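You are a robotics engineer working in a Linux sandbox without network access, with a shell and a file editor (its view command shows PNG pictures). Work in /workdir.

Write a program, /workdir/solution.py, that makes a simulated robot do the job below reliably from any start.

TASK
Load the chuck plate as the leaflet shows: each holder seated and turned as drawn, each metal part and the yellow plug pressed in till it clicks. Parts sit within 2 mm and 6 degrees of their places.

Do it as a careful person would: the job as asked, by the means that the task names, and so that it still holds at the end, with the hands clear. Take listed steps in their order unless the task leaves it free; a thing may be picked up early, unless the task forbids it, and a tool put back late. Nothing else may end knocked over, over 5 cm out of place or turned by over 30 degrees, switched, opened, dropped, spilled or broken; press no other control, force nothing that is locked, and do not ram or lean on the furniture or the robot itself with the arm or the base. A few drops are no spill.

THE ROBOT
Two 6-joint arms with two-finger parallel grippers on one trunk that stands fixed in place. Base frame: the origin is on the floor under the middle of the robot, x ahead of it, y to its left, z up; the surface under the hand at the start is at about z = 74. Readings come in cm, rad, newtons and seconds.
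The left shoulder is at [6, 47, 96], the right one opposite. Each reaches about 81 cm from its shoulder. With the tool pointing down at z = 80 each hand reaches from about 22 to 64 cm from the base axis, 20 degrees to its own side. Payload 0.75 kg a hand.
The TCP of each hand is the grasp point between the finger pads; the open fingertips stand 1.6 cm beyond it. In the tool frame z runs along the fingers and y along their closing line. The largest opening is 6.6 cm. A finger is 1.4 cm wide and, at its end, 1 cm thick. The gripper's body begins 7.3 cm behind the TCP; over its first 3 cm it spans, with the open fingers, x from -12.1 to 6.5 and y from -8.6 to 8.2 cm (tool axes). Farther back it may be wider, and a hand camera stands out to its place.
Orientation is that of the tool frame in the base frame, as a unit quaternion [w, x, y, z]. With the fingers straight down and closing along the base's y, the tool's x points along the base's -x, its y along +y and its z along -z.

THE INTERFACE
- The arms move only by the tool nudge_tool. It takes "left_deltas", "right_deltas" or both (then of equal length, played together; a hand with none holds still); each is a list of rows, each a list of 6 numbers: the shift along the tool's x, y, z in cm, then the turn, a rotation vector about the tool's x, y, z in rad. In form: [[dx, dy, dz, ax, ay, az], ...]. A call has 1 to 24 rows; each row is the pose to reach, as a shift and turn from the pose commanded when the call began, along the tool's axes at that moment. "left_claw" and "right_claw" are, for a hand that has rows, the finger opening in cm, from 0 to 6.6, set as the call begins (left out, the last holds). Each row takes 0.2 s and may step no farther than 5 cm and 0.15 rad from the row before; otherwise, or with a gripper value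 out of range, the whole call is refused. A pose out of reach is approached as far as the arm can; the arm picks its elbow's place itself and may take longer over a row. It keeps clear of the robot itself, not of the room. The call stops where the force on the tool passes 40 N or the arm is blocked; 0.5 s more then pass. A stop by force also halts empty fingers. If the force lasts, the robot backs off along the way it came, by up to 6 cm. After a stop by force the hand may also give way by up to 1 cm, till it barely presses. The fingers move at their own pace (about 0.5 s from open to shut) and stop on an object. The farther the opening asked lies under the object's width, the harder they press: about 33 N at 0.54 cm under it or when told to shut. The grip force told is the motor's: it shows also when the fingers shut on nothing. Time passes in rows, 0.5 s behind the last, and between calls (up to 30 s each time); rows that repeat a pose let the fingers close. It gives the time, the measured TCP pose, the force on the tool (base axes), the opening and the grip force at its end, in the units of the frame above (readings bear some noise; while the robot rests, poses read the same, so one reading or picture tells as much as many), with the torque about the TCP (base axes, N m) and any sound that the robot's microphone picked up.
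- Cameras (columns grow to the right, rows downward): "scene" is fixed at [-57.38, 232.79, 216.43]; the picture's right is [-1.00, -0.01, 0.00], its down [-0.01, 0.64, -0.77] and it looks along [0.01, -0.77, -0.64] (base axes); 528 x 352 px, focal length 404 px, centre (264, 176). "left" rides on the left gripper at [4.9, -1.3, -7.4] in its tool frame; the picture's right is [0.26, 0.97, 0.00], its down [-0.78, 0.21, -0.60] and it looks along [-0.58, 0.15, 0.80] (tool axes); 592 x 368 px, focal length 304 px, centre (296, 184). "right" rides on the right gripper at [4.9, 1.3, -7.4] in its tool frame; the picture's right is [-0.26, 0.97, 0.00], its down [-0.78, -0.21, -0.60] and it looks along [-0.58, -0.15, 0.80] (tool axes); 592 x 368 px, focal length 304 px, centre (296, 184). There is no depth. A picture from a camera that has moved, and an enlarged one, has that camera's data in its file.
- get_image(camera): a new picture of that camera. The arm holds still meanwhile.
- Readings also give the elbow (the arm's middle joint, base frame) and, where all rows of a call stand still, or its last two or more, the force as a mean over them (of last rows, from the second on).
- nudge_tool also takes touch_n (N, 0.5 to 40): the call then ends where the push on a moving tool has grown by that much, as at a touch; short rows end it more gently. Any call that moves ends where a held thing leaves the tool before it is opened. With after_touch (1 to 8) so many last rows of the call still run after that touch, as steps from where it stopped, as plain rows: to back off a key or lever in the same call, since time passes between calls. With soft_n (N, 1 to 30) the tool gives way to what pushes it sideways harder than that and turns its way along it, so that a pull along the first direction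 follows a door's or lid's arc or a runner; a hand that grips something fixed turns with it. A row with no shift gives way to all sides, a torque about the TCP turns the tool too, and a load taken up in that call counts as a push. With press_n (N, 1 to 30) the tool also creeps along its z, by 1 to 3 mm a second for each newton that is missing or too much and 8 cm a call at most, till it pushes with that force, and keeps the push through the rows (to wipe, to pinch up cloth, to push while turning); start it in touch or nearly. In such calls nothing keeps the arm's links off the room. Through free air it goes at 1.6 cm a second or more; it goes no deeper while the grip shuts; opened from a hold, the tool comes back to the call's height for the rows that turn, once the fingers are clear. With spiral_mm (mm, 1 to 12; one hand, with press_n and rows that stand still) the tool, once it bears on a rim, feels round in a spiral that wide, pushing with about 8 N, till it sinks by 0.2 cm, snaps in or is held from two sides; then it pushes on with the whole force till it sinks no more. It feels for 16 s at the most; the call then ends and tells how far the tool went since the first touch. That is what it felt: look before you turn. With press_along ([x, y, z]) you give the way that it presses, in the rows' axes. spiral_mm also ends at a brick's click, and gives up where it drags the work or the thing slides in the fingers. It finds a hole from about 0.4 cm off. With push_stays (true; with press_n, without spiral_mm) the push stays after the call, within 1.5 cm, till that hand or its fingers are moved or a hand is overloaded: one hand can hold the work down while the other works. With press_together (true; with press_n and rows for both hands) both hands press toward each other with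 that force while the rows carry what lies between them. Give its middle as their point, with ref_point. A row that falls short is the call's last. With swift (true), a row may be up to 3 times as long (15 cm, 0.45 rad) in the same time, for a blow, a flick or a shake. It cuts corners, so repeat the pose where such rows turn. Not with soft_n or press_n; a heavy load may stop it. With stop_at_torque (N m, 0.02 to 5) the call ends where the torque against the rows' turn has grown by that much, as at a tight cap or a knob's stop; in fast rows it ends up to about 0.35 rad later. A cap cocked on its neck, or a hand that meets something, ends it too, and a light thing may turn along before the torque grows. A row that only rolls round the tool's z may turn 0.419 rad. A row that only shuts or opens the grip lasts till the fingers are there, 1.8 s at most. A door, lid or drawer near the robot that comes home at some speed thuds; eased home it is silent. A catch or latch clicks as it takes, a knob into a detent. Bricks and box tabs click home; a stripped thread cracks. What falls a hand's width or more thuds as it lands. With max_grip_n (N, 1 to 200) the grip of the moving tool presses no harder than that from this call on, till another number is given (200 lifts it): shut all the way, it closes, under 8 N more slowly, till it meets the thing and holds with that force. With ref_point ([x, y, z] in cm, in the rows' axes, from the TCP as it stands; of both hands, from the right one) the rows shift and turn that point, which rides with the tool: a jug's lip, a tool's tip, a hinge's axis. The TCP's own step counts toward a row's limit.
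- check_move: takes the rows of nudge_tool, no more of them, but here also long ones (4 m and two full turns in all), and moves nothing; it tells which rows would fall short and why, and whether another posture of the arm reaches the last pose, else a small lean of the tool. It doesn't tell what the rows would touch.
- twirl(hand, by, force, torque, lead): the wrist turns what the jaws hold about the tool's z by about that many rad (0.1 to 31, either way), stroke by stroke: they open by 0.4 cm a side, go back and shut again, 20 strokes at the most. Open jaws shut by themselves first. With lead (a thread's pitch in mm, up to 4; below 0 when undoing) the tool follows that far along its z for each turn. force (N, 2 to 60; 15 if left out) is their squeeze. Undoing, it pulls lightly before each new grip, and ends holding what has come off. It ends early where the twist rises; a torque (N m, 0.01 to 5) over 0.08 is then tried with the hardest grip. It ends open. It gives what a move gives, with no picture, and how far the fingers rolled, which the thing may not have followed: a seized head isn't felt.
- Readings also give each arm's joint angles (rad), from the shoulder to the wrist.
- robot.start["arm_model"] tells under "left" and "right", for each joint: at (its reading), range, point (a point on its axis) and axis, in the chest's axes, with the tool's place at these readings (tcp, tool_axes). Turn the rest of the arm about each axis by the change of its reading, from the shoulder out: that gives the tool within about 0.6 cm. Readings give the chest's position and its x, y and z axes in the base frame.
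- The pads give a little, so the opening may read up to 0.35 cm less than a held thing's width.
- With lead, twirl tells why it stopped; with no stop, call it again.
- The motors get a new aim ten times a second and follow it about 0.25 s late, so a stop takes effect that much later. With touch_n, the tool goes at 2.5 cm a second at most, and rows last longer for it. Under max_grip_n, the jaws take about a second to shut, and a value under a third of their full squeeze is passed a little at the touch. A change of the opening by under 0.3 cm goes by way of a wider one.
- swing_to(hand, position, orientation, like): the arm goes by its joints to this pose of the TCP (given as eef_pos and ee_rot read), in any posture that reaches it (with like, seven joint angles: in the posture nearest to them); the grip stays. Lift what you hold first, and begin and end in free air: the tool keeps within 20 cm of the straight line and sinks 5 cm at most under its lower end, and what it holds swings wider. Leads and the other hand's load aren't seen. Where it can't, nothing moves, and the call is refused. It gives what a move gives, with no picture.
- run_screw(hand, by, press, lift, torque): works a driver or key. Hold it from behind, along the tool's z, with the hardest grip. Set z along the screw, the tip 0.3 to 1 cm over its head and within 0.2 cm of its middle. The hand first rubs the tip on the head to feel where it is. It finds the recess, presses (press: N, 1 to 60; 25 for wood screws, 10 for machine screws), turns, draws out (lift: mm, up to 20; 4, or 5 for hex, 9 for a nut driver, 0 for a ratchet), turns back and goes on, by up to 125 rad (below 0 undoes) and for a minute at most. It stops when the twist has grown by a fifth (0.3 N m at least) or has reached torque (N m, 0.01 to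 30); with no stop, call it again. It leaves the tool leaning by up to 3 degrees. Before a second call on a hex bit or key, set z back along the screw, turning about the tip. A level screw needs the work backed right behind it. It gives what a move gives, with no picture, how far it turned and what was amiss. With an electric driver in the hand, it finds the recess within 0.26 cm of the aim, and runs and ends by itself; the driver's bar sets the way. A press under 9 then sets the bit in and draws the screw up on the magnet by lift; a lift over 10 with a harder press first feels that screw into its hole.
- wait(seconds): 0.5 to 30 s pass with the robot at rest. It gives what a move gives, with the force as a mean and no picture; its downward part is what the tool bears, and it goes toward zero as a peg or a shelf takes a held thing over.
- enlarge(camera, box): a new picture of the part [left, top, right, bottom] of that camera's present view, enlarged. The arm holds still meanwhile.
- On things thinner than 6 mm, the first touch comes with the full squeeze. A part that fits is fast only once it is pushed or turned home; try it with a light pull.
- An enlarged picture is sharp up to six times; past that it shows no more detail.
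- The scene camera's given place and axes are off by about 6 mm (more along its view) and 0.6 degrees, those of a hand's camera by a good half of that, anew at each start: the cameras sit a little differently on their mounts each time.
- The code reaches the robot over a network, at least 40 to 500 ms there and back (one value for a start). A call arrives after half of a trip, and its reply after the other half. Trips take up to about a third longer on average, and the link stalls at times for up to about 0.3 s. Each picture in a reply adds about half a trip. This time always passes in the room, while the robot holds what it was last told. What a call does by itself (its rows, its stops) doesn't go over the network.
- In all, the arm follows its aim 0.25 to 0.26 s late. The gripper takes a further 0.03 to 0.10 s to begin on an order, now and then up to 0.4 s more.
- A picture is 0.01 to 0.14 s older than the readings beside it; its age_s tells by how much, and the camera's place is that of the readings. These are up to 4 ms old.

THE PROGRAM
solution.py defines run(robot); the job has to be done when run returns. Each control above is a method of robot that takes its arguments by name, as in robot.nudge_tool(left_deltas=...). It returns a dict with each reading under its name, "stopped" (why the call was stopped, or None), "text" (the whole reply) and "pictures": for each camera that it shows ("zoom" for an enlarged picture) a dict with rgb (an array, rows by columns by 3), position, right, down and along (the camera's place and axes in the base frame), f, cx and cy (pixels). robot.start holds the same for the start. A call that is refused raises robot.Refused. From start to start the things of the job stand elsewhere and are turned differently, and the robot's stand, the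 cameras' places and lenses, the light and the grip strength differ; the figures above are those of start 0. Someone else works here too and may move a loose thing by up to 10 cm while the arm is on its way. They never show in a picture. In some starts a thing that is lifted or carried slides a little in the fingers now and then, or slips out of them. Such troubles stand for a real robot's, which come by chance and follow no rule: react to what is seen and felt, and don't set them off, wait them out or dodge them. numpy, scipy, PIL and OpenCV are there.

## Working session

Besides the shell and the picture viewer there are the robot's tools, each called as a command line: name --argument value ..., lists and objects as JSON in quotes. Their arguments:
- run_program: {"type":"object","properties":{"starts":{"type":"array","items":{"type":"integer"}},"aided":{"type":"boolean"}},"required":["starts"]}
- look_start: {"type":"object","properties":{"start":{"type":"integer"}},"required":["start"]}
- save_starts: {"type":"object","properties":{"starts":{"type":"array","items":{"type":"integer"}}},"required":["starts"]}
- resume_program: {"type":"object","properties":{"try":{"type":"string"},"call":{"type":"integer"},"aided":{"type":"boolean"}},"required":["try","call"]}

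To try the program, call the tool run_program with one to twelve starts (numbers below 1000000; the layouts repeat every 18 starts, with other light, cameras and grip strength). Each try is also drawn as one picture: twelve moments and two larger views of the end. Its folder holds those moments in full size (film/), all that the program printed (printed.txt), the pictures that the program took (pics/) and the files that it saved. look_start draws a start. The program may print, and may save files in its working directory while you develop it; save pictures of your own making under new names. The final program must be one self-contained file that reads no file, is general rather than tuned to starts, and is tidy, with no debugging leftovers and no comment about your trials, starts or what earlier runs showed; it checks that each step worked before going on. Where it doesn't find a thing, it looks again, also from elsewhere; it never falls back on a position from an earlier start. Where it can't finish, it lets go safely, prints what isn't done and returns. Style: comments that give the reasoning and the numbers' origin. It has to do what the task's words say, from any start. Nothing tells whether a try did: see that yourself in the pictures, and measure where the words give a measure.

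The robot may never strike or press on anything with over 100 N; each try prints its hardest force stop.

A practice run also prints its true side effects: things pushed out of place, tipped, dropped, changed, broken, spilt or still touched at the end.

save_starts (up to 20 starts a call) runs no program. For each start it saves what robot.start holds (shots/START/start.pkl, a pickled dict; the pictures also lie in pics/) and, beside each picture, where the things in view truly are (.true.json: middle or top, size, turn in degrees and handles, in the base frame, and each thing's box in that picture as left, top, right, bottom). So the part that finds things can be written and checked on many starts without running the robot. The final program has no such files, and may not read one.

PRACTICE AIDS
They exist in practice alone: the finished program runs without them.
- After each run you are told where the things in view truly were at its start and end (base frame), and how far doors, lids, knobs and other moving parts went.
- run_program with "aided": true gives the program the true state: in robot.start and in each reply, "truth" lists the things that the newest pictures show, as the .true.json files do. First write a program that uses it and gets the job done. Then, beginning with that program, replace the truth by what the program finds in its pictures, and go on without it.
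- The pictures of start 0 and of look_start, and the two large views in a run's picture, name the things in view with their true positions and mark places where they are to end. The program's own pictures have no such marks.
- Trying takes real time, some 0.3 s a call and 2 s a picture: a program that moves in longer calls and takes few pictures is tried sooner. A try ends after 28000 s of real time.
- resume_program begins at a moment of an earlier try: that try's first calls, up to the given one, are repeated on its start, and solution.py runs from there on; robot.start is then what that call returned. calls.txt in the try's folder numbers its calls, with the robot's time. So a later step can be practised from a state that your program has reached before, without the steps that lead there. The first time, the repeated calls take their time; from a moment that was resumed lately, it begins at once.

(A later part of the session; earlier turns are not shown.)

View /workdir/tmp/a.png

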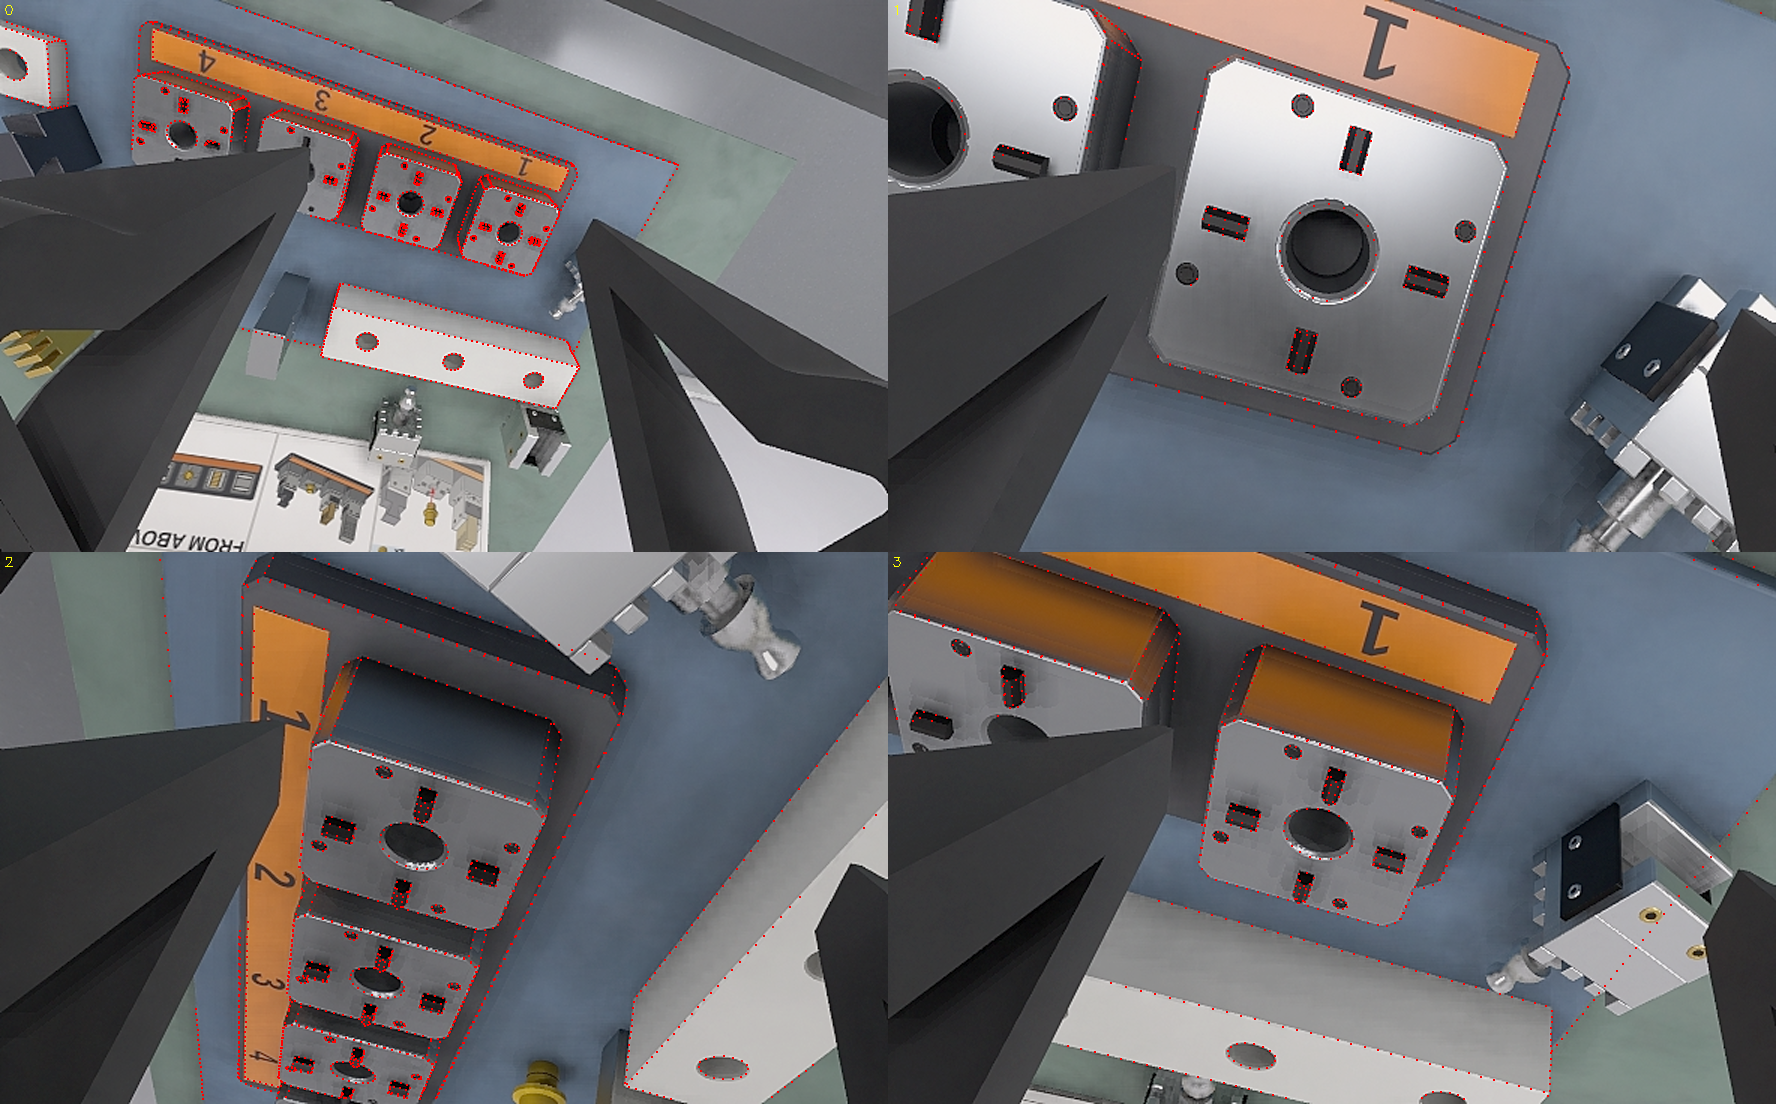

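```bash
cd /workdir; ls -la . dev src tmp runs; cat tools.py
```

```text
.:
total 52
drwxr-xr-x  9 agent agent 4096 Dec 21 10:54 .
drwxr-xr-x 22 root  root  4096 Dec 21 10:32 ..
drwxr-xr-x  2 agent agent 4096 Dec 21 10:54 dev
drwxr-xr-x  2 agent agent 4096 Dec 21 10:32 pics
drwxr-xr-x  6 agent agent 4096 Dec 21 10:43 runs
drwxr-xr-x 20 agent agent 4096 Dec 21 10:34 shots
-rw-r--r--  1 agent agent 6698 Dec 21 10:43 solution.py
drwxr-xr-x  2 agent agent 4096 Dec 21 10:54 src
drwxr-xr-x  3 agent agent 4096 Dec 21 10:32 start0
drwxr-xr-x  2 agent agent 4096 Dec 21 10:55 tmp
-rw-r--r--  1 agent agent 2755 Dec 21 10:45 tools.py

dev:
total 48
drwxr-xr-x 2 agent agent 4096 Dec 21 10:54 .
drwxr-xr-x 9 agent agent 4096 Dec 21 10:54 ..
-rw-r--r-- 1 agent agent  785 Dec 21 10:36 e1.py
-rw-r--r-- 1 agent agent 1044 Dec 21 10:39 e2.py
-rw-r--r-- 1 agent agent 1094 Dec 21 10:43 e3.py
-rw-r--r-- 1 agent agent 3535 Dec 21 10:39 kin0.py
-rw-r--r-- 1 agent agent 2069 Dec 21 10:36 lib0.py
-rw-r--r-- 1 agent agent 3076 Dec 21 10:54 m2.py
-rw-r--r-- 1 agent agent 1856 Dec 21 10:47 m_static.py
-rw-r--r-- 1 agent agent 1293 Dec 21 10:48 m_static2.py
-rw-r--r-- 1 agent agent 7141 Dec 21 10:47 meas.py

runs:
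total 24
drwxr-xr-x 6 agent agent 4096 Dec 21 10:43 .
drwxr-xr-x 9 agent agent 4096 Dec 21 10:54 ..
drwxr-xr-x 3 agent agent 4096 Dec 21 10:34 002_start1
drwxr-xr-x 4 agent agent 4096 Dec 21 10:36 003_start0
drwxr-xr-x 4 agent agent 4096 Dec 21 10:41 004_start0
drwxr-xr-x 4 agent agent 4096 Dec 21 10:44 005_start0

src:
total 24
drwxr-xr-x 2 agent agent  4096 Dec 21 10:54 .
drwxr-xr-x 9 agent agent  4096 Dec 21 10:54 ..
-rw-r--r-- 1 agent agent  1366 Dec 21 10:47 a_geom.py
-rw-r--r-- 1 agent agent 11654 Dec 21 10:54 b_shapes.py

tmp:
total 5832
drwxr-xr-x 2 agent agent    4096 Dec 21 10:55 .
drwxr-xr-x 9 agent agent    4096 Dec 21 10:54 ..
-rw-r--r-- 1 agent agent    7712 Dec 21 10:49 T.pkl
-rw-r--r-- 1 agent agent    7643 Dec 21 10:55 T2.pkl
-rw-r--r-- 1 agent agent 2366548 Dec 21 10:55 a.png
-rw-r--r-- 1 agent agent  680366 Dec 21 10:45 b.png
-rw-r--r-- 1 agent agent 2880118 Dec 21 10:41 c.png
-rw-r--r-- 1 agent agent    4191 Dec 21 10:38 k.py
-rw-r--r-- 1 agent agent    2280 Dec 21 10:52 r.py
import cv2, numpy as np, json, sys
def sheet(paths,out,cols=2,scale=1.0,labels=None):
    ims=[cv2.imread(p) if isinstance(p,str) else p for p in paths]
    ims=[cv2.resize(i,None,fx=scale,fy=scale,interpolation=cv2.INTER_CUBIC if scale>1 else cv2.INTER_AREA) for i in ims]
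    h=max(i.shape[0] for i in ims); w=max(i.shape[1] for i in ims)
    rows=(len(ims)+cols-1)//cols
    S=np.zeros((rows*h,cols*w,3),np.uint8)
    for k,i in enumerate(ims):
        r,c=divmod(k,cols); S[r*h:r*h+i.shape[0],c*w:c*w+i.shape[1]]=i
        lab=labels[k] if labels else (paths[k].split('/')[-1] if isinstance(paths[k],str) else str(k))
        cv2.putText(S,lab,(c*w+4,r*h+14),cv2.FONT_HERSHEY_SIMPLEX,0.45,(0,255,255),1)
    cv2.imwrite(out,S)
import pickle
def loadpics(run):
    L=pickle.load(open(f'runs/{run}/log.pkl','rb')); out=[]
    for e in L:
        if e[0]=='pic':
            r=e[2]; p=dict(list(r['pictures'].values())[0]); p['tag']=e[1]; p['state']=r.get('state'); p['side']=r.get('side'); p['truth']=r.get('truth'); out.append(p)
    return out
def bgr(p,flip=True):
    i=np.ascontiguousarray(p['rgb'][:,:,::-1])
    return cv2.rotate(i,cv2.ROTATE_180) if flip else i
def show(ps,out,cols=3,scale=1.0,flip=True):
    sheet([bgr(p,flip) for p in ps],out,cols,scale,[p['tag'] for p in ps])
def camT(p):
    T=np.eye(4); R=np.array([p['right'],p['down'],p['along']]).T; u,_,v=np.linalg.svd(R); T[:3,:3]=u@v; T[:3,3]=p['position']; return T
def rectify(p,T,O,U,V,ur,vr,res=40,grid=1):
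    us=np.arange(ur[0],ur[1],1/res); vs=np.arange(vr[0],vr[1],1/res)
    uu,vv=np.meshgrid(us,vs); X=np.array(O)+uu[...,None]*np.array(U)+vv[...,None]*np.array(V)
    C=(X-T[:3,3])@T[:3,:3]
    mx=(p['f']*C[...,0]/C[...,2]+p['cx']-0.5).astype(np.float32); my=(p['f']*C[...,1]/C[...,2]+p['cy']-0.5).astype(np.float32)
    im=cv2.remap(bgr(p,False),mx,my,cv2.INTER_CUBIC)
    im=(255*(im/255.)**0.75).astype(np.uint8)
    if grid:
        for a in np.arange(np.ceil(ur[0]/grid)*grid,ur[1],grid):
            x=int(round((a-ur[0])*res)); cv2.putText(im,'%g'%a,(x-6,12),0,0.35,(0,255,255),1)
            for b in np.arange(np.ceil(vr[0]/grid)*grid,vr[1],grid):
                y=int(round((b-vr[0])*res)); cv2.drawMarker(im,(x,y),(0,0,255),cv2.MARKER_CROSS,5,1); cv2.putText(im,'%g'%b,(1,y+3),0,0.35,(0,255,255),1)
    return im
def ticks(p,scale=2,step=50):
    im=cv2.resize(bgr(p,False),None,fx=scale,fy=scale,interpolation=cv2.INTER_CUBIC)
    im=(255*(im/255.)**0.75).astype(np.uint8)
    for x in range(0,592,step):
        cv2.putText(im,str(x),(x*scale,12),0,0.4,(0,255,255),1)
        for y in range(0,368,step):
            cv2.drawMarker(im,(x*scale,y*scale),(0,0,255),cv2.MARKER_CROSS,7,1); cv2.putText(im,str(y),(0,y*scale+4),0,0.4,(0,255,255),1)
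    return im
```

```bash
cd /workdir; cat src/a_geom.py src/b_shapes.py; cat dev/lib0.py dev/kin0.py
```

```text
import itertools

import cv2
import numpy as np
from scipy.spatial import ConvexHull
from scipy.spatial.transform import Rotation

# ----------------------------------------------------------------------------------------------
# Poses.  A pose is a 4 x 4 matrix; lengths are in cm, angles in rad unless a name says degrees.
# ----------------------------------------------------------------------------------------------

EX, EY, EZ = np.eye(3)
DEG = np.pi / 180


def turn(vector):
    return Rotation.from_rotvec(vector).as_matrix()


def turn_of(matrix):
    return Rotation.from_matrix(matrix).as_rotvec()


def pose(place=(0, 0, 0), axes=None):
    T = np.eye(4)
    T[:3, 3] = place
    if axes is not None:
        T[:3, :3] = axes
    return T


def inverse(T):
    return pose(-T[:3, :3].T @ T[:3, 3], T[:3, :3].T)


def carry(T, points):
    return np.asarray(points, float) @ T[:3, :3].T + T[:3, 3]


def stepped(T, step):
    """T shifted by step[:3] and turned about its own origin by step[3:], in the outer axes."""
    return pose(T[:3, 3] + step[:3], turn(step[3:]) @ T[:3, :3])


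def step_between(A, B):
    """The step for which stepped(A, step) is B."""
    return np.r_[B[:3, 3] - A[:3, 3], turn_of(B[:3, :3] @ A[:3, :3].T)]


def norm(v):
    return np.linalg.norm(v, axis=-1)


def unit(v):
    return v / np.maximum(norm(v), 1e-9)[..., None]


# ----------------------------------------------------------------------------------------------
# Shapes.  The kit's sizes are catalogue data of the job, measured in enlarged pictures against
# the plate (37 x 11.6 cm).  Where the things stand is found anew in every run.
# ----------------------------------------------------------------------------------------------

def box(x, y, z):
    """Corners of a box.  Each side is a pair (from, to), or a half width."""
    spans = [(-s, s) if np.isscalar(s) else s for s in (x, y, z)]
    return np.array(list(itertools.product(*spans)), float)


def ring(radius, z, count=24):
    angle = np.arange(count) * 2 * np.pi / count
    return np.c_[radius * np.cos(angle), radius * np.sin(angle), np.full(count, float(z))]


def octagon(x, y, cut, heights):
    """Corners of an upright block with half widths x and y whose corners are cut off."""
    return np.vstack([box(x, y - cut, heights), box(x - cut, y, heights)])


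def half_turned(points):
    return [points, points * [-1, -1, 1]]


def quarter_turned(points):
    return [points @ turn(EZ * k * np.pi / 2) for k in range(4)]


class Solids:
    """Convex solids, each held as the planes that bound it."""

    def __init__(self, corner_sets):
        self.corners = [np.asarray(c, float) for c in corner_sets]
        hulls = [np.unique(ConvexHull(c).equations.round(5), axis=0) for c in self.corners]
        most = max(len(h) for h in hulls)
        self.planes = np.array([np.resize(h, (most, 4)) for h in hulls], np.float32)
        self.middles = np.array([(c.min(0) + c.max(0)) / 2 for c in self.corners])
        self.radii = np.array([norm(c - m).max() for c, m in zip(self.corners, self.middles)])

    def hide(self, eye, points):
        """Which points cannot be seen from the eye, since the line of sight enters a solid."""
        rays = points - eye
        lengths = norm(rays)
        along = np.clip(unit(rays) @ (self.middles - eye).T, 0, lengths[:, None])
        miss = ((self.middles - eye) ** 2).sum(1) - 2 * along * (
            unit(rays) @ (self.middles - eye).T) + along ** 2
        ray, solid = np.nonzero(miss < self.radii ** 2)
        planes = self.planes[solid]
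        height = planes[..., :3] @ eye + planes[..., 3] + 0.03     # a solid's own skin hides nothing
        slope = np.einsum('kpj,kj->kp', planes[..., :3], rays[ray])
        cut = -height / np.where(np.abs(slope) < 1e-9, 1e-9, slope)
        enter = np.where(slope < -1e-9, cut, 0).max(1, initial=0)
        leave = np.where(slope >= -1e-9, cut, 1).min(1, initial=1)
        hidden = np.zeros(len(points), bool)
        hidden[ray[enter < leave]] = True
        return hidden

    def gaps(self, points, within=3.0):
        """Each point's distance from the solids (a lower bound; below 0 inside), up to `within`."""
        flat = points.reshape(-1, 3).astype(np.float32)
        gaps = np.full(len(flat), within, np.float32)
        for planes, corners in zip(self.planes, self.corners):
            near = np.nonzero(((flat > corners.min(0) - within)
                               & (flat < corners.max(0) + within)).all(1))[0]
            if len(near):
                gaps[near] = np.minimum(gaps[near], (planes[:, :3] @ flat[near].T
                                                     + planes[:, 3:]).max(0))
        return gaps.reshape(points.shape[:-1])


class Shape:
    """The edges that a thing shows in a picture, and the solids that hide what lies behind it.

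    Each edge point keeps its direction and the normals of the two faces that meet there.  An
    edge between faces of a round body shows only as the body's outline.
    """

    def __init__(self, spacing):
        self.spacing = spacing
        self.rows, self.pieces, self.cores = [], [], []

    def edge(self, a, b, one, other, outline_only=False, piece=-1):
        length = norm(b - a)
        count = max(1, round(min(length / self.spacing, 12 + length / 0.8)))
        for part in (np.arange(count) + 0.5) / count:
            self.rows.append(np.r_[a + part * (b - a), (b - a) / length, one, other,
                                   outline_only, length / count, piece])

    def mark(self, loop, normal):
        """An outline drawn on a face, such as a screw's head or the rim of a hole."""
        for a, b in zip(loop, np.roll(loop, 1, axis=0)):
            self.edge(a, b, normal, normal)

    def disc(self, middle, normal, radius, count=12):
        across = unit(np.cross(normal, [0.3, 0.5, 0.7]))
        axes = np.c_[across, np.cross(normal, across), normal]
        # The polygon's sides are sampled in their middles, which are to lie on the circle.
        self.mark(ring(radius / np.cos(np.pi / count), 0, count) @ axes.T + middle, normal)

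    def solid(self, corners, bevel=0.0, core=None):
        """A convex piece.  A bevel shows as two edges close together, and both are kept."""
        if bevel:
            inner = corners - bevel * np.sign((corners - corners.mean(0)).round(6))
            core = corners - 0.5 * (corners - inner) if core is None else core
            corners = (inner[:, None] + bevel * np.vstack([np.eye(3), -np.eye(3)])).reshape(-1, 3)
        hull = ConvexHull(corners)
        for k, neighbours in enumerate(hull.neighbors):
            for m in neighbours[neighbours > k]:
                one, other = hull.equations[[k, m], :3]
                a, b = corners[np.intersect1d(hull.simplices[k], hull.simplices[m])]
                if one @ other < 0.9999 and norm(b - a) > max(0.1, 1.5 * bevel):
                    self.edge(a, b, one, other, one @ other > 0.9, len(self.pieces))
        self.pieces.append(hull.equations)
        self.cores.append(corners if core is None else core)

    def lathe(self, *profile):
        """A convex round piece about the z axis, from pairs of radius and height."""
        ends = (max(profile, key=lambda p: (p[1], p[0])), min(profile, key=lambda p: (p[1], -p[0])),
                max(profile))
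        self.solid(np.vstack([ring(r * 1.005, z) for r, z in profile]),
                   core=np.vstack([ring(r, z, 8) for r, z in ends]))

    def finish(self):
        rows = np.array(self.rows)
        for k, planes in enumerate(self.pieces):       # seams between pieces are no edges
            buried = (rows[:, :3] @ planes[:, :3].T + planes[:, 3]).max(1) < -0.02
            rows = rows[~buried | (rows[:, 14] == k)]
        self.points, self.tangents, self.one, self.other = np.split(rows[:, :12], 4, axis=1)
        self.outline_only, self.lengths = rows[:, 12] > 0, rows[:, 13]
        self.solids = Solids(self.cores)
        return self

    def facing(self, eye):
        """Which edge points can show from the eye, going by their faces alone."""
        rays = eye - self.points
        one, other = (rays * self.one).sum(1) > 0, (rays * self.other).sum(1) > 0
        return np.where(self.outline_only, one != other, one | other)


# The board's frame: its origin lies on the board under the plate's middle, x points away from
# the orange strip and y from chuck 4 to chuck 1.
BOARD_X, BOARD_Y, BOARD_THICK = (-8.7, 21.3), (-32.0, 28.0), 1.0
STRIP_X, STRIP_Y, PLATE_TOP, CHUCK_TOP = (-5.42, -3.22), 17.5, 1.6, 5.2
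CHUCKS = {number: np.array([0.8, 22.5 - 9.0 * number, CHUCK_TOP]) for number in (1, 2, 3, 4)}
RACK = box((12.8, 18.8), (0.5, 26.5), (0, 4.8))
RACK_HOLES = [np.array([15.8, y, 4.8]) for y in (4.5, 13.5, 22.5)]
STAND = box((-2.2, 2.8), (-29.5, -24.5), (0, 2.2))


def board_shape(p=dict(pb=0.1, pc=0.6, cw=3.5, cc=0.5, cb=0.08, h1=1.15, h2=0.97, hd=0.18, q0=1.9, q1=2.9, qw=0.26, qt=0.08, qs=0.33, qz=0.55, sr=0.24, sa=2.9, sb=1.352, sz=0.02,
                       cz=0.0, pz=1.6, rz=4.8, tz=2.2, s0=-5.42, s1=-3.22, sy=17.5, rh=1.06, cx=0.0, rb=0.08)):
    g = type('o', (), p)
    shape = Shape(0.35)
    shape.solid(box(BOARD_X, BOARD_Y, (-BOARD_THICK, 0)))
    shape.solid(octagon(5.8, 18.5, g.pc, (0, g.pz)), g.pb)
    shape.mark(box((g.s0, g.s1), g.sy, (g.pz,) * 2)[[0, 2, 6, 4]], EZ)
    for top in CHUCKS.values():
        top = top + [g.cx, 0, g.cz]
        shape.solid(octagon(g.cw, g.cw, g.cc, (g.pz - top[2], 0)) + top, g.cb)
        shape.disc(top, EZ, g.h1, 20)
        shape.disc(top - [0, 0, g.hd], EZ, g.h2, 16)
        prism = np.vstack([box((g.q0, g.q1), g.qw, (0, g.qs)), box((g.q0, g.q1), g.qt, (0, g.qz))])
        for corners in quarter_turned(prism):
            shape.solid(corners + top)
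        for screw in quarter_turned(np.array([g.sa, g.sb, g.sz])):
            shape.disc(screw + top, EZ, g.sr, 8)
    shape.solid(box((12.8, 18.8), (0.5, 26.5), (0, g.rz)))
    for hole in RACK_HOLES:
        shape.disc(hole * [1, 1, 0] + [0, 0, g.rz], EZ, g.rh, 16)
    shape.solid(box((-2.2, 2.8), (-29.5, -24.5), (0, g.tz)))
    shape.disc(np.array([0.3, -27, g.tz]), EZ, g.rh, 16)
    return shape.finish()


def holder_shape(p=dict(w=2.5, l=2.5, si=1.325, top=5.0, fl=2.6, bot=0.1, b=0.08, pw=2.0, p0=1.2, p1=3.8, pt=2.8, pb=0.04, rz=4.0, ry=1.3, r1=0.38, r2=0.2, ro=0.02, sx=1.2, sz=1.85, sr=0.3, so=0.03,
                        f0=1.7, fz=-0.6, t0=0.33, t1=0.98, tz=-0.5, ti=1.8, a1=0.8, z1=-1.9, a2=0.5, z2=-2.7, a3=0.8, z3=-3.2, a4=0.4, z4=-4.1, a5=0.55, z5=-4.7, a6=0.45)):
    g = type('o', (), p)
    shape = Shape(0.22)
    shape.solid(box(g.w, g.l, (g.bot, g.fl)), g.b)
    for jaw in half_turned(box((g.si, g.w), g.l, (g.fl, g.top))):
        shape.solid(jaw, g.b)
    for cheek in half_turned(box(g.pw, (g.l, g.pt), (g.p0, g.p1))):
        shape.solid(cheek)
    for side, other in itertools.product((-1, 1), repeat=2):
        for radius in (g.r1, g.r2):
            shape.disc(np.array([side * (g.w + g.ro), other * g.ry, g.rz]), side * EX, radius, 10)
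        shape.disc(np.array([other * g.sx, side * (g.pt + g.so), g.sz]), side * EY, g.sr, 8)
    for feet in (box((g.f0, g.w), (g.f0, g.w), (g.fz, g.bot)), box((g.ti, g.w), (g.t0, g.t1), (g.tz, g.bot)),
                 box((g.ti, g.w), (-g.t1, -g.t0), (g.tz, g.bot))):
        for foot in quarter_turned(feet):
            shape.solid(foot)
    shape.lathe((g.a1, g.bot), (g.a1, g.z1))
    shape.lathe((g.a2, g.z1), (g.a2, g.z2))
    shape.lathe((g.a3, g.z2), (g.a3, g.z3), (g.a4, g.z4))
    shape.lathe((g.a4, g.z4), (g.a5, g.z5), (g.a6, -5.0))
    return shape.finish()


def slit_shape(p=dict(w=1.3, l=2.45, h=5.1, z0=4.2, dz=0.89, r=0.11, b=0.0)):
    g = type('o', (), p)
    shape = Shape(0.22)
    shape.solid(box(g.w, g.l, g.h), g.b)
    for side, row in itertools.product((-1, 1), range(6)):
        shape.disc(np.array([side * g.w, 0, g.z0 - g.dz * row]), side * EX, g.r, 4)
    return shape.finish()


def comb_shape(p=dict(w=1.3, l=2.45, h=3.3, root=1.3, t=0.35, b=0.06)):
    g = type('o', (), p)
    shape = Shape(0.22)
    shape.solid(box(g.w, g.l, (-g.h, g.root)), g.b)
    for y in np.linspace(-1, 1, 4) * (g.l - g.t):
        shape.solid(box(g.w, (y - g.t, y + g.t), (g.root - 0.3, g.h)), g.b)
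    return shape.finish()


def punch_shape(p=dict(w=1.3, l=2.45, h=3.8, sh=1.0, n=0.8, nz=1.8, hd=1.6, b=0.06)):
    g = type('o', (), p)
    shape = Shape(0.22)
    shape.solid(box(g.w, g.l, (-g.h, g.sh)), g.b)
    shape.solid(box(g.w, g.n, (g.sh - 0.3, g.nz + 0.3)), g.b)
    shape.solid(np.vstack([box(g.w, g.n, (g.nz, g.nz)), box(g.w, g.hd, (g.h, g.h))]), g.b)
    return shape.finish()


def plug_shape(p=dict(k=1.1, kb=0.1, top=2.0, f=1.5, f1=0.0, f0=-0.4, s=0.9, sb=0.1, o=-1.1)):
    g = type('o', (), p)
    shape = Shape(0.22)
    shape.lathe((g.k, g.f1), (g.k, g.top - g.kb), (g.k - g.kb, g.top))
    shape.lathe((g.f, g.f0), (g.f, g.f1))
    shape.lathe((g.s - g.sb, -2.0), (g.s, -2.0 + g.sb), (g.s, g.f0))
    return shape.finish()
import numpy as np, pickle, time
from scipy.spatial.transform import Rotation as Rot, Slerp
DOWN=np.array([[-1,0,0],[0,1,0],[0,0,-1.]])
def q2R(q): return Rot.from_quat([q[1],q[2],q[3],q[0]]).as_matrix()
def R2q(R):
    q=Rot.from_matrix(R).as_quat(); return [float(q[3]),float(q[0]),float(q[1]),float(q[2])]
def rv(v): return Rot.from_rotvec(v).as_matrix()
def logR(R): return Rot.from_matrix(R).as_rotvec()
def Rz(d): return rv([0,0,np.radians(d)])
def Ry(d): return rv([0,np.radians(d),0])
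def Rx(d): return rv([np.radians(d),0,0])
LOG=[]
class Arm:
    def __init__(s,robot,side):
        s.robot=robot; s.side=side; s.take(robot.start); s.cp=s.p.copy(); s.cR=s.R.copy()
    def take(s,r):
        s.r=r; s.p=np.array(r[s.side+'_eef_pos']); s.R=q2R(r[s.side+'_ee_rot']); s.F=np.array(r[s.side+'_contact_force']); s.w=r[s.side+'_gripper_width']; s.q=np.array(r[s.side+'_joint angles'])
    def rows(s,p,R,step=3.0,astep=0.14):
        d=s.cR.T@(np.array(p)-s.cp); a=logR(s.cR.T@R)
        n=int(max(1,np.ceil(np.linalg.norm(d)/step),np.ceil(np.linalg.norm(a)/astep)))
        return [list(map(float,np.r_[d,a]*(i+1)/n)) for i in range(n)]
    def go(s,p,R=None,claw=None,step=3.0,hold=0,**kw):
        R=s.cR if R is None else R
        while True:
            rows=s.rows(p,R,step); last=len(rows)+hold<=24
            rows=rows+[rows[-1]]*hold if last else rows[:min(24,len(rows)-1)]
            k={s.side+'_deltas':rows}; k.update(kw)
            if claw is not None: k[s.side+'_claw']=claw
            r=s.robot.nudge_tool(**k); s.take(r)
            s.cp=s.cp+s.cR@np.array(rows[-1][:3]); s.cR=s.cR@rv(rows[-1][3:])
            LOG.append(('go',s.side,s.cp.copy(),s.cR.copy(),{k:v for k,v in r.items() if k!='pictures'}))
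            print(s.side,'cmd',np.round(s.cp,2),'err',np.round(s.p-s.cp,2),np.round(np.degrees(logR(s.R@s.cR.T)),2),'F',s.F,'w',s.w,'stop',r['stopped'],'pics',list(r['pictures']))
            if r['stopped'] or last: return r
def savepic(r,tag):
    LOG.append(('pic',tag,r))
def dump(name='log.pkl'):
    pickle.dump(LOG,open(name,'wb'))
SH={'left':np.array([6,47,96.]),'right':np.array([6,-47,96.])}
SG={'left':-1,'right':1}
LO=np.array([-3.054,-1.815,0.035,-3.054,-1.8326,-3.054]); HI=np.array([3.054,1.2217,3.1067,3.054,2.199,3.054])
L1=np.hypot(5.96,30); A1=np.arctan2(5.96,30); L2=30.; L3=19.97
def rz(a): c,s=np.cos(a),np.sin(a); return np.array([[c,-s,0],[s,c,0],[0,0,1]])
def ry(a): c,s=np.cos(a),np.sin(a); return np.array([[c,0,s],[0,1,0],[-s,0,c]])
def fk(side,q):
    s=SG[side]; R1=rz(s*q[0])@ry(q[1]); R2=R1@ry(q[2]); R=R2@rz(s*q[3])@ry(q[4])@rz(s*q[5])
    return SH[side]+R1@[5.96,0,30]+R2[:,2]*L2+R[:,2]*L3,R
def ik(side,p,R,margin=0.05):
    s=SG[side]; w=np.array(p)-R[:,2]*L3-SH[side]; d=np.linalg.norm(w)
    c=(d*d-L1*L1-L2*L2)/(2*L1*L2)
    if abs(c)>0.99: return None
    e=np.arccos(c); yaw=np.arctan2(w[1],w[0])
    a=np.arctan2(np.hypot(w[0],w[1]),w[2])-np.arctan2(L2*np.sin(e),L1+L2*np.cos(e))
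    q1=a-A1; q2=e+A1
    M=(rz(yaw)@ry(q1+q2)).T@R
    q=np.array([s*yaw,q1,q2,s*np.arctan2(M[1,2],M[0,2]),np.arccos(np.clip(M[2,2],-1,1)),s*np.arctan2(M[2,1],-M[2,0])])
    return q if np.all(q>LO+margin) and np.all(q<HI-margin) else None
CAM={'left':(np.array([4.87,-1.3,-7.42]),np.array([[0.256,0.967,0],[-0.776,0.206,-0.597],[-0.577,0.153,0.803]]).T),
     'right':(np.array([4.87,1.3,-7.42]),np.array([[-0.256,0.967,0],[-0.776,-0.206,-0.597],[-0.577,-0.153,0.803]]).T)}
def movej(A,p,R,claw=None):
    q1=ik(A.side,p,R); q0=A.q[[0,1,3,4,5,6]]
    assert q1 is not None
    n=200; P=[fk(A.side,q0+(q1-q0)*i/n) for i in range(n+1)]
    way=[]; lp,lR=A.cp,A.cR
    for i in range(1,n+1):
        if i==n or np.linalg.norm(P[i+1][0]-lp)>4.5 or np.linalg.norm(logR(lR.T@P[i+1][1]))>0.14:
            way.append(P[i]); lp,lR=P[i]
    while way:
        ch,way=way[:24],way[24:]
        rows=[list(map(float,np.r_[A.cR.T@(a-A.cp),logR(A.cR.T@b)])) for a,b in ch]
        k={A.side+'_deltas':rows}
        if claw is not None: k[A.side+'_claw']=claw
        r=A.robot.nudge_tool(**k); A.take(r); A.cp,A.cR=ch[-1]
        if r['stopped']: print('STOP',r['text']); break
    LOG.append(('go',A.side,A.cp.copy(),A.cR.copy(),{k:v for k,v in r.items() if k!='pictures'}))
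    print(A.side,'cmd',np.round(A.cp,2),'err',np.round(A.p-A.cp,2),np.round(np.degrees(logR(A.R@A.cR.T)),2),'F',A.F,'w',A.w)
    return r
def viewpose(side,T,az,el,dist,off=28):
    # line of sight: azimuth az, elevation el below the horizon; off = its angle from the tool's z
    R=Rz(az)@Ry(-(90-el-off))@DOWN
    d=np.array([np.cos(np.radians(el))*np.cos(np.radians(az)),np.cos(np.radians(el))*np.sin(np.radians(az)),-np.sin(np.radians(el))])
    return np.array(T)-d*dist-R@CAM[side][0],R
def project(pic,X):
    d=np.array(X)-pic['position']; z=d@pic['along']
    return np.array([pic['cx']+pic['f']*(d@pic['right'])/z,pic['cy']+pic['f']*(d@pic['down'])/z])
def shoot(A,tag,T=None,zoom=None):
    r=A.robot.get_image(camera=A.side); r['state']={k:v for k,v in A.r.items() if k!='pictures'}; r['side']=A.side; savepic(r,tag)
    if zoom:
        u=project(r['pictures'][A.side],T); w,h=592/zoom,368/zoom
        x=float(np.clip(u[0]-w/2,0,592-w)); y=float(np.clip(u[1]-h/2,0,368-h))
        z=A.robot.enlarge(camera=A.side,box=[round(x),round(y),round(x+w),round(y+h)]); z['state']=r['state']; z['side']=A.side; savepic(z,tag+'_z')
def orbit(A,tag,T,views,zoom,zmin=89):
    for az,el,dist in views:
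        p,R=viewpose(A.side,T,az,el,dist)
        if ik(A.side,p,R) is None or p[2]<zmin: print('skip',tag,az,el,p); continue
        movej(A,p,R); shoot(A,f'{tag}_{az}_{el}',T,zoom)
```

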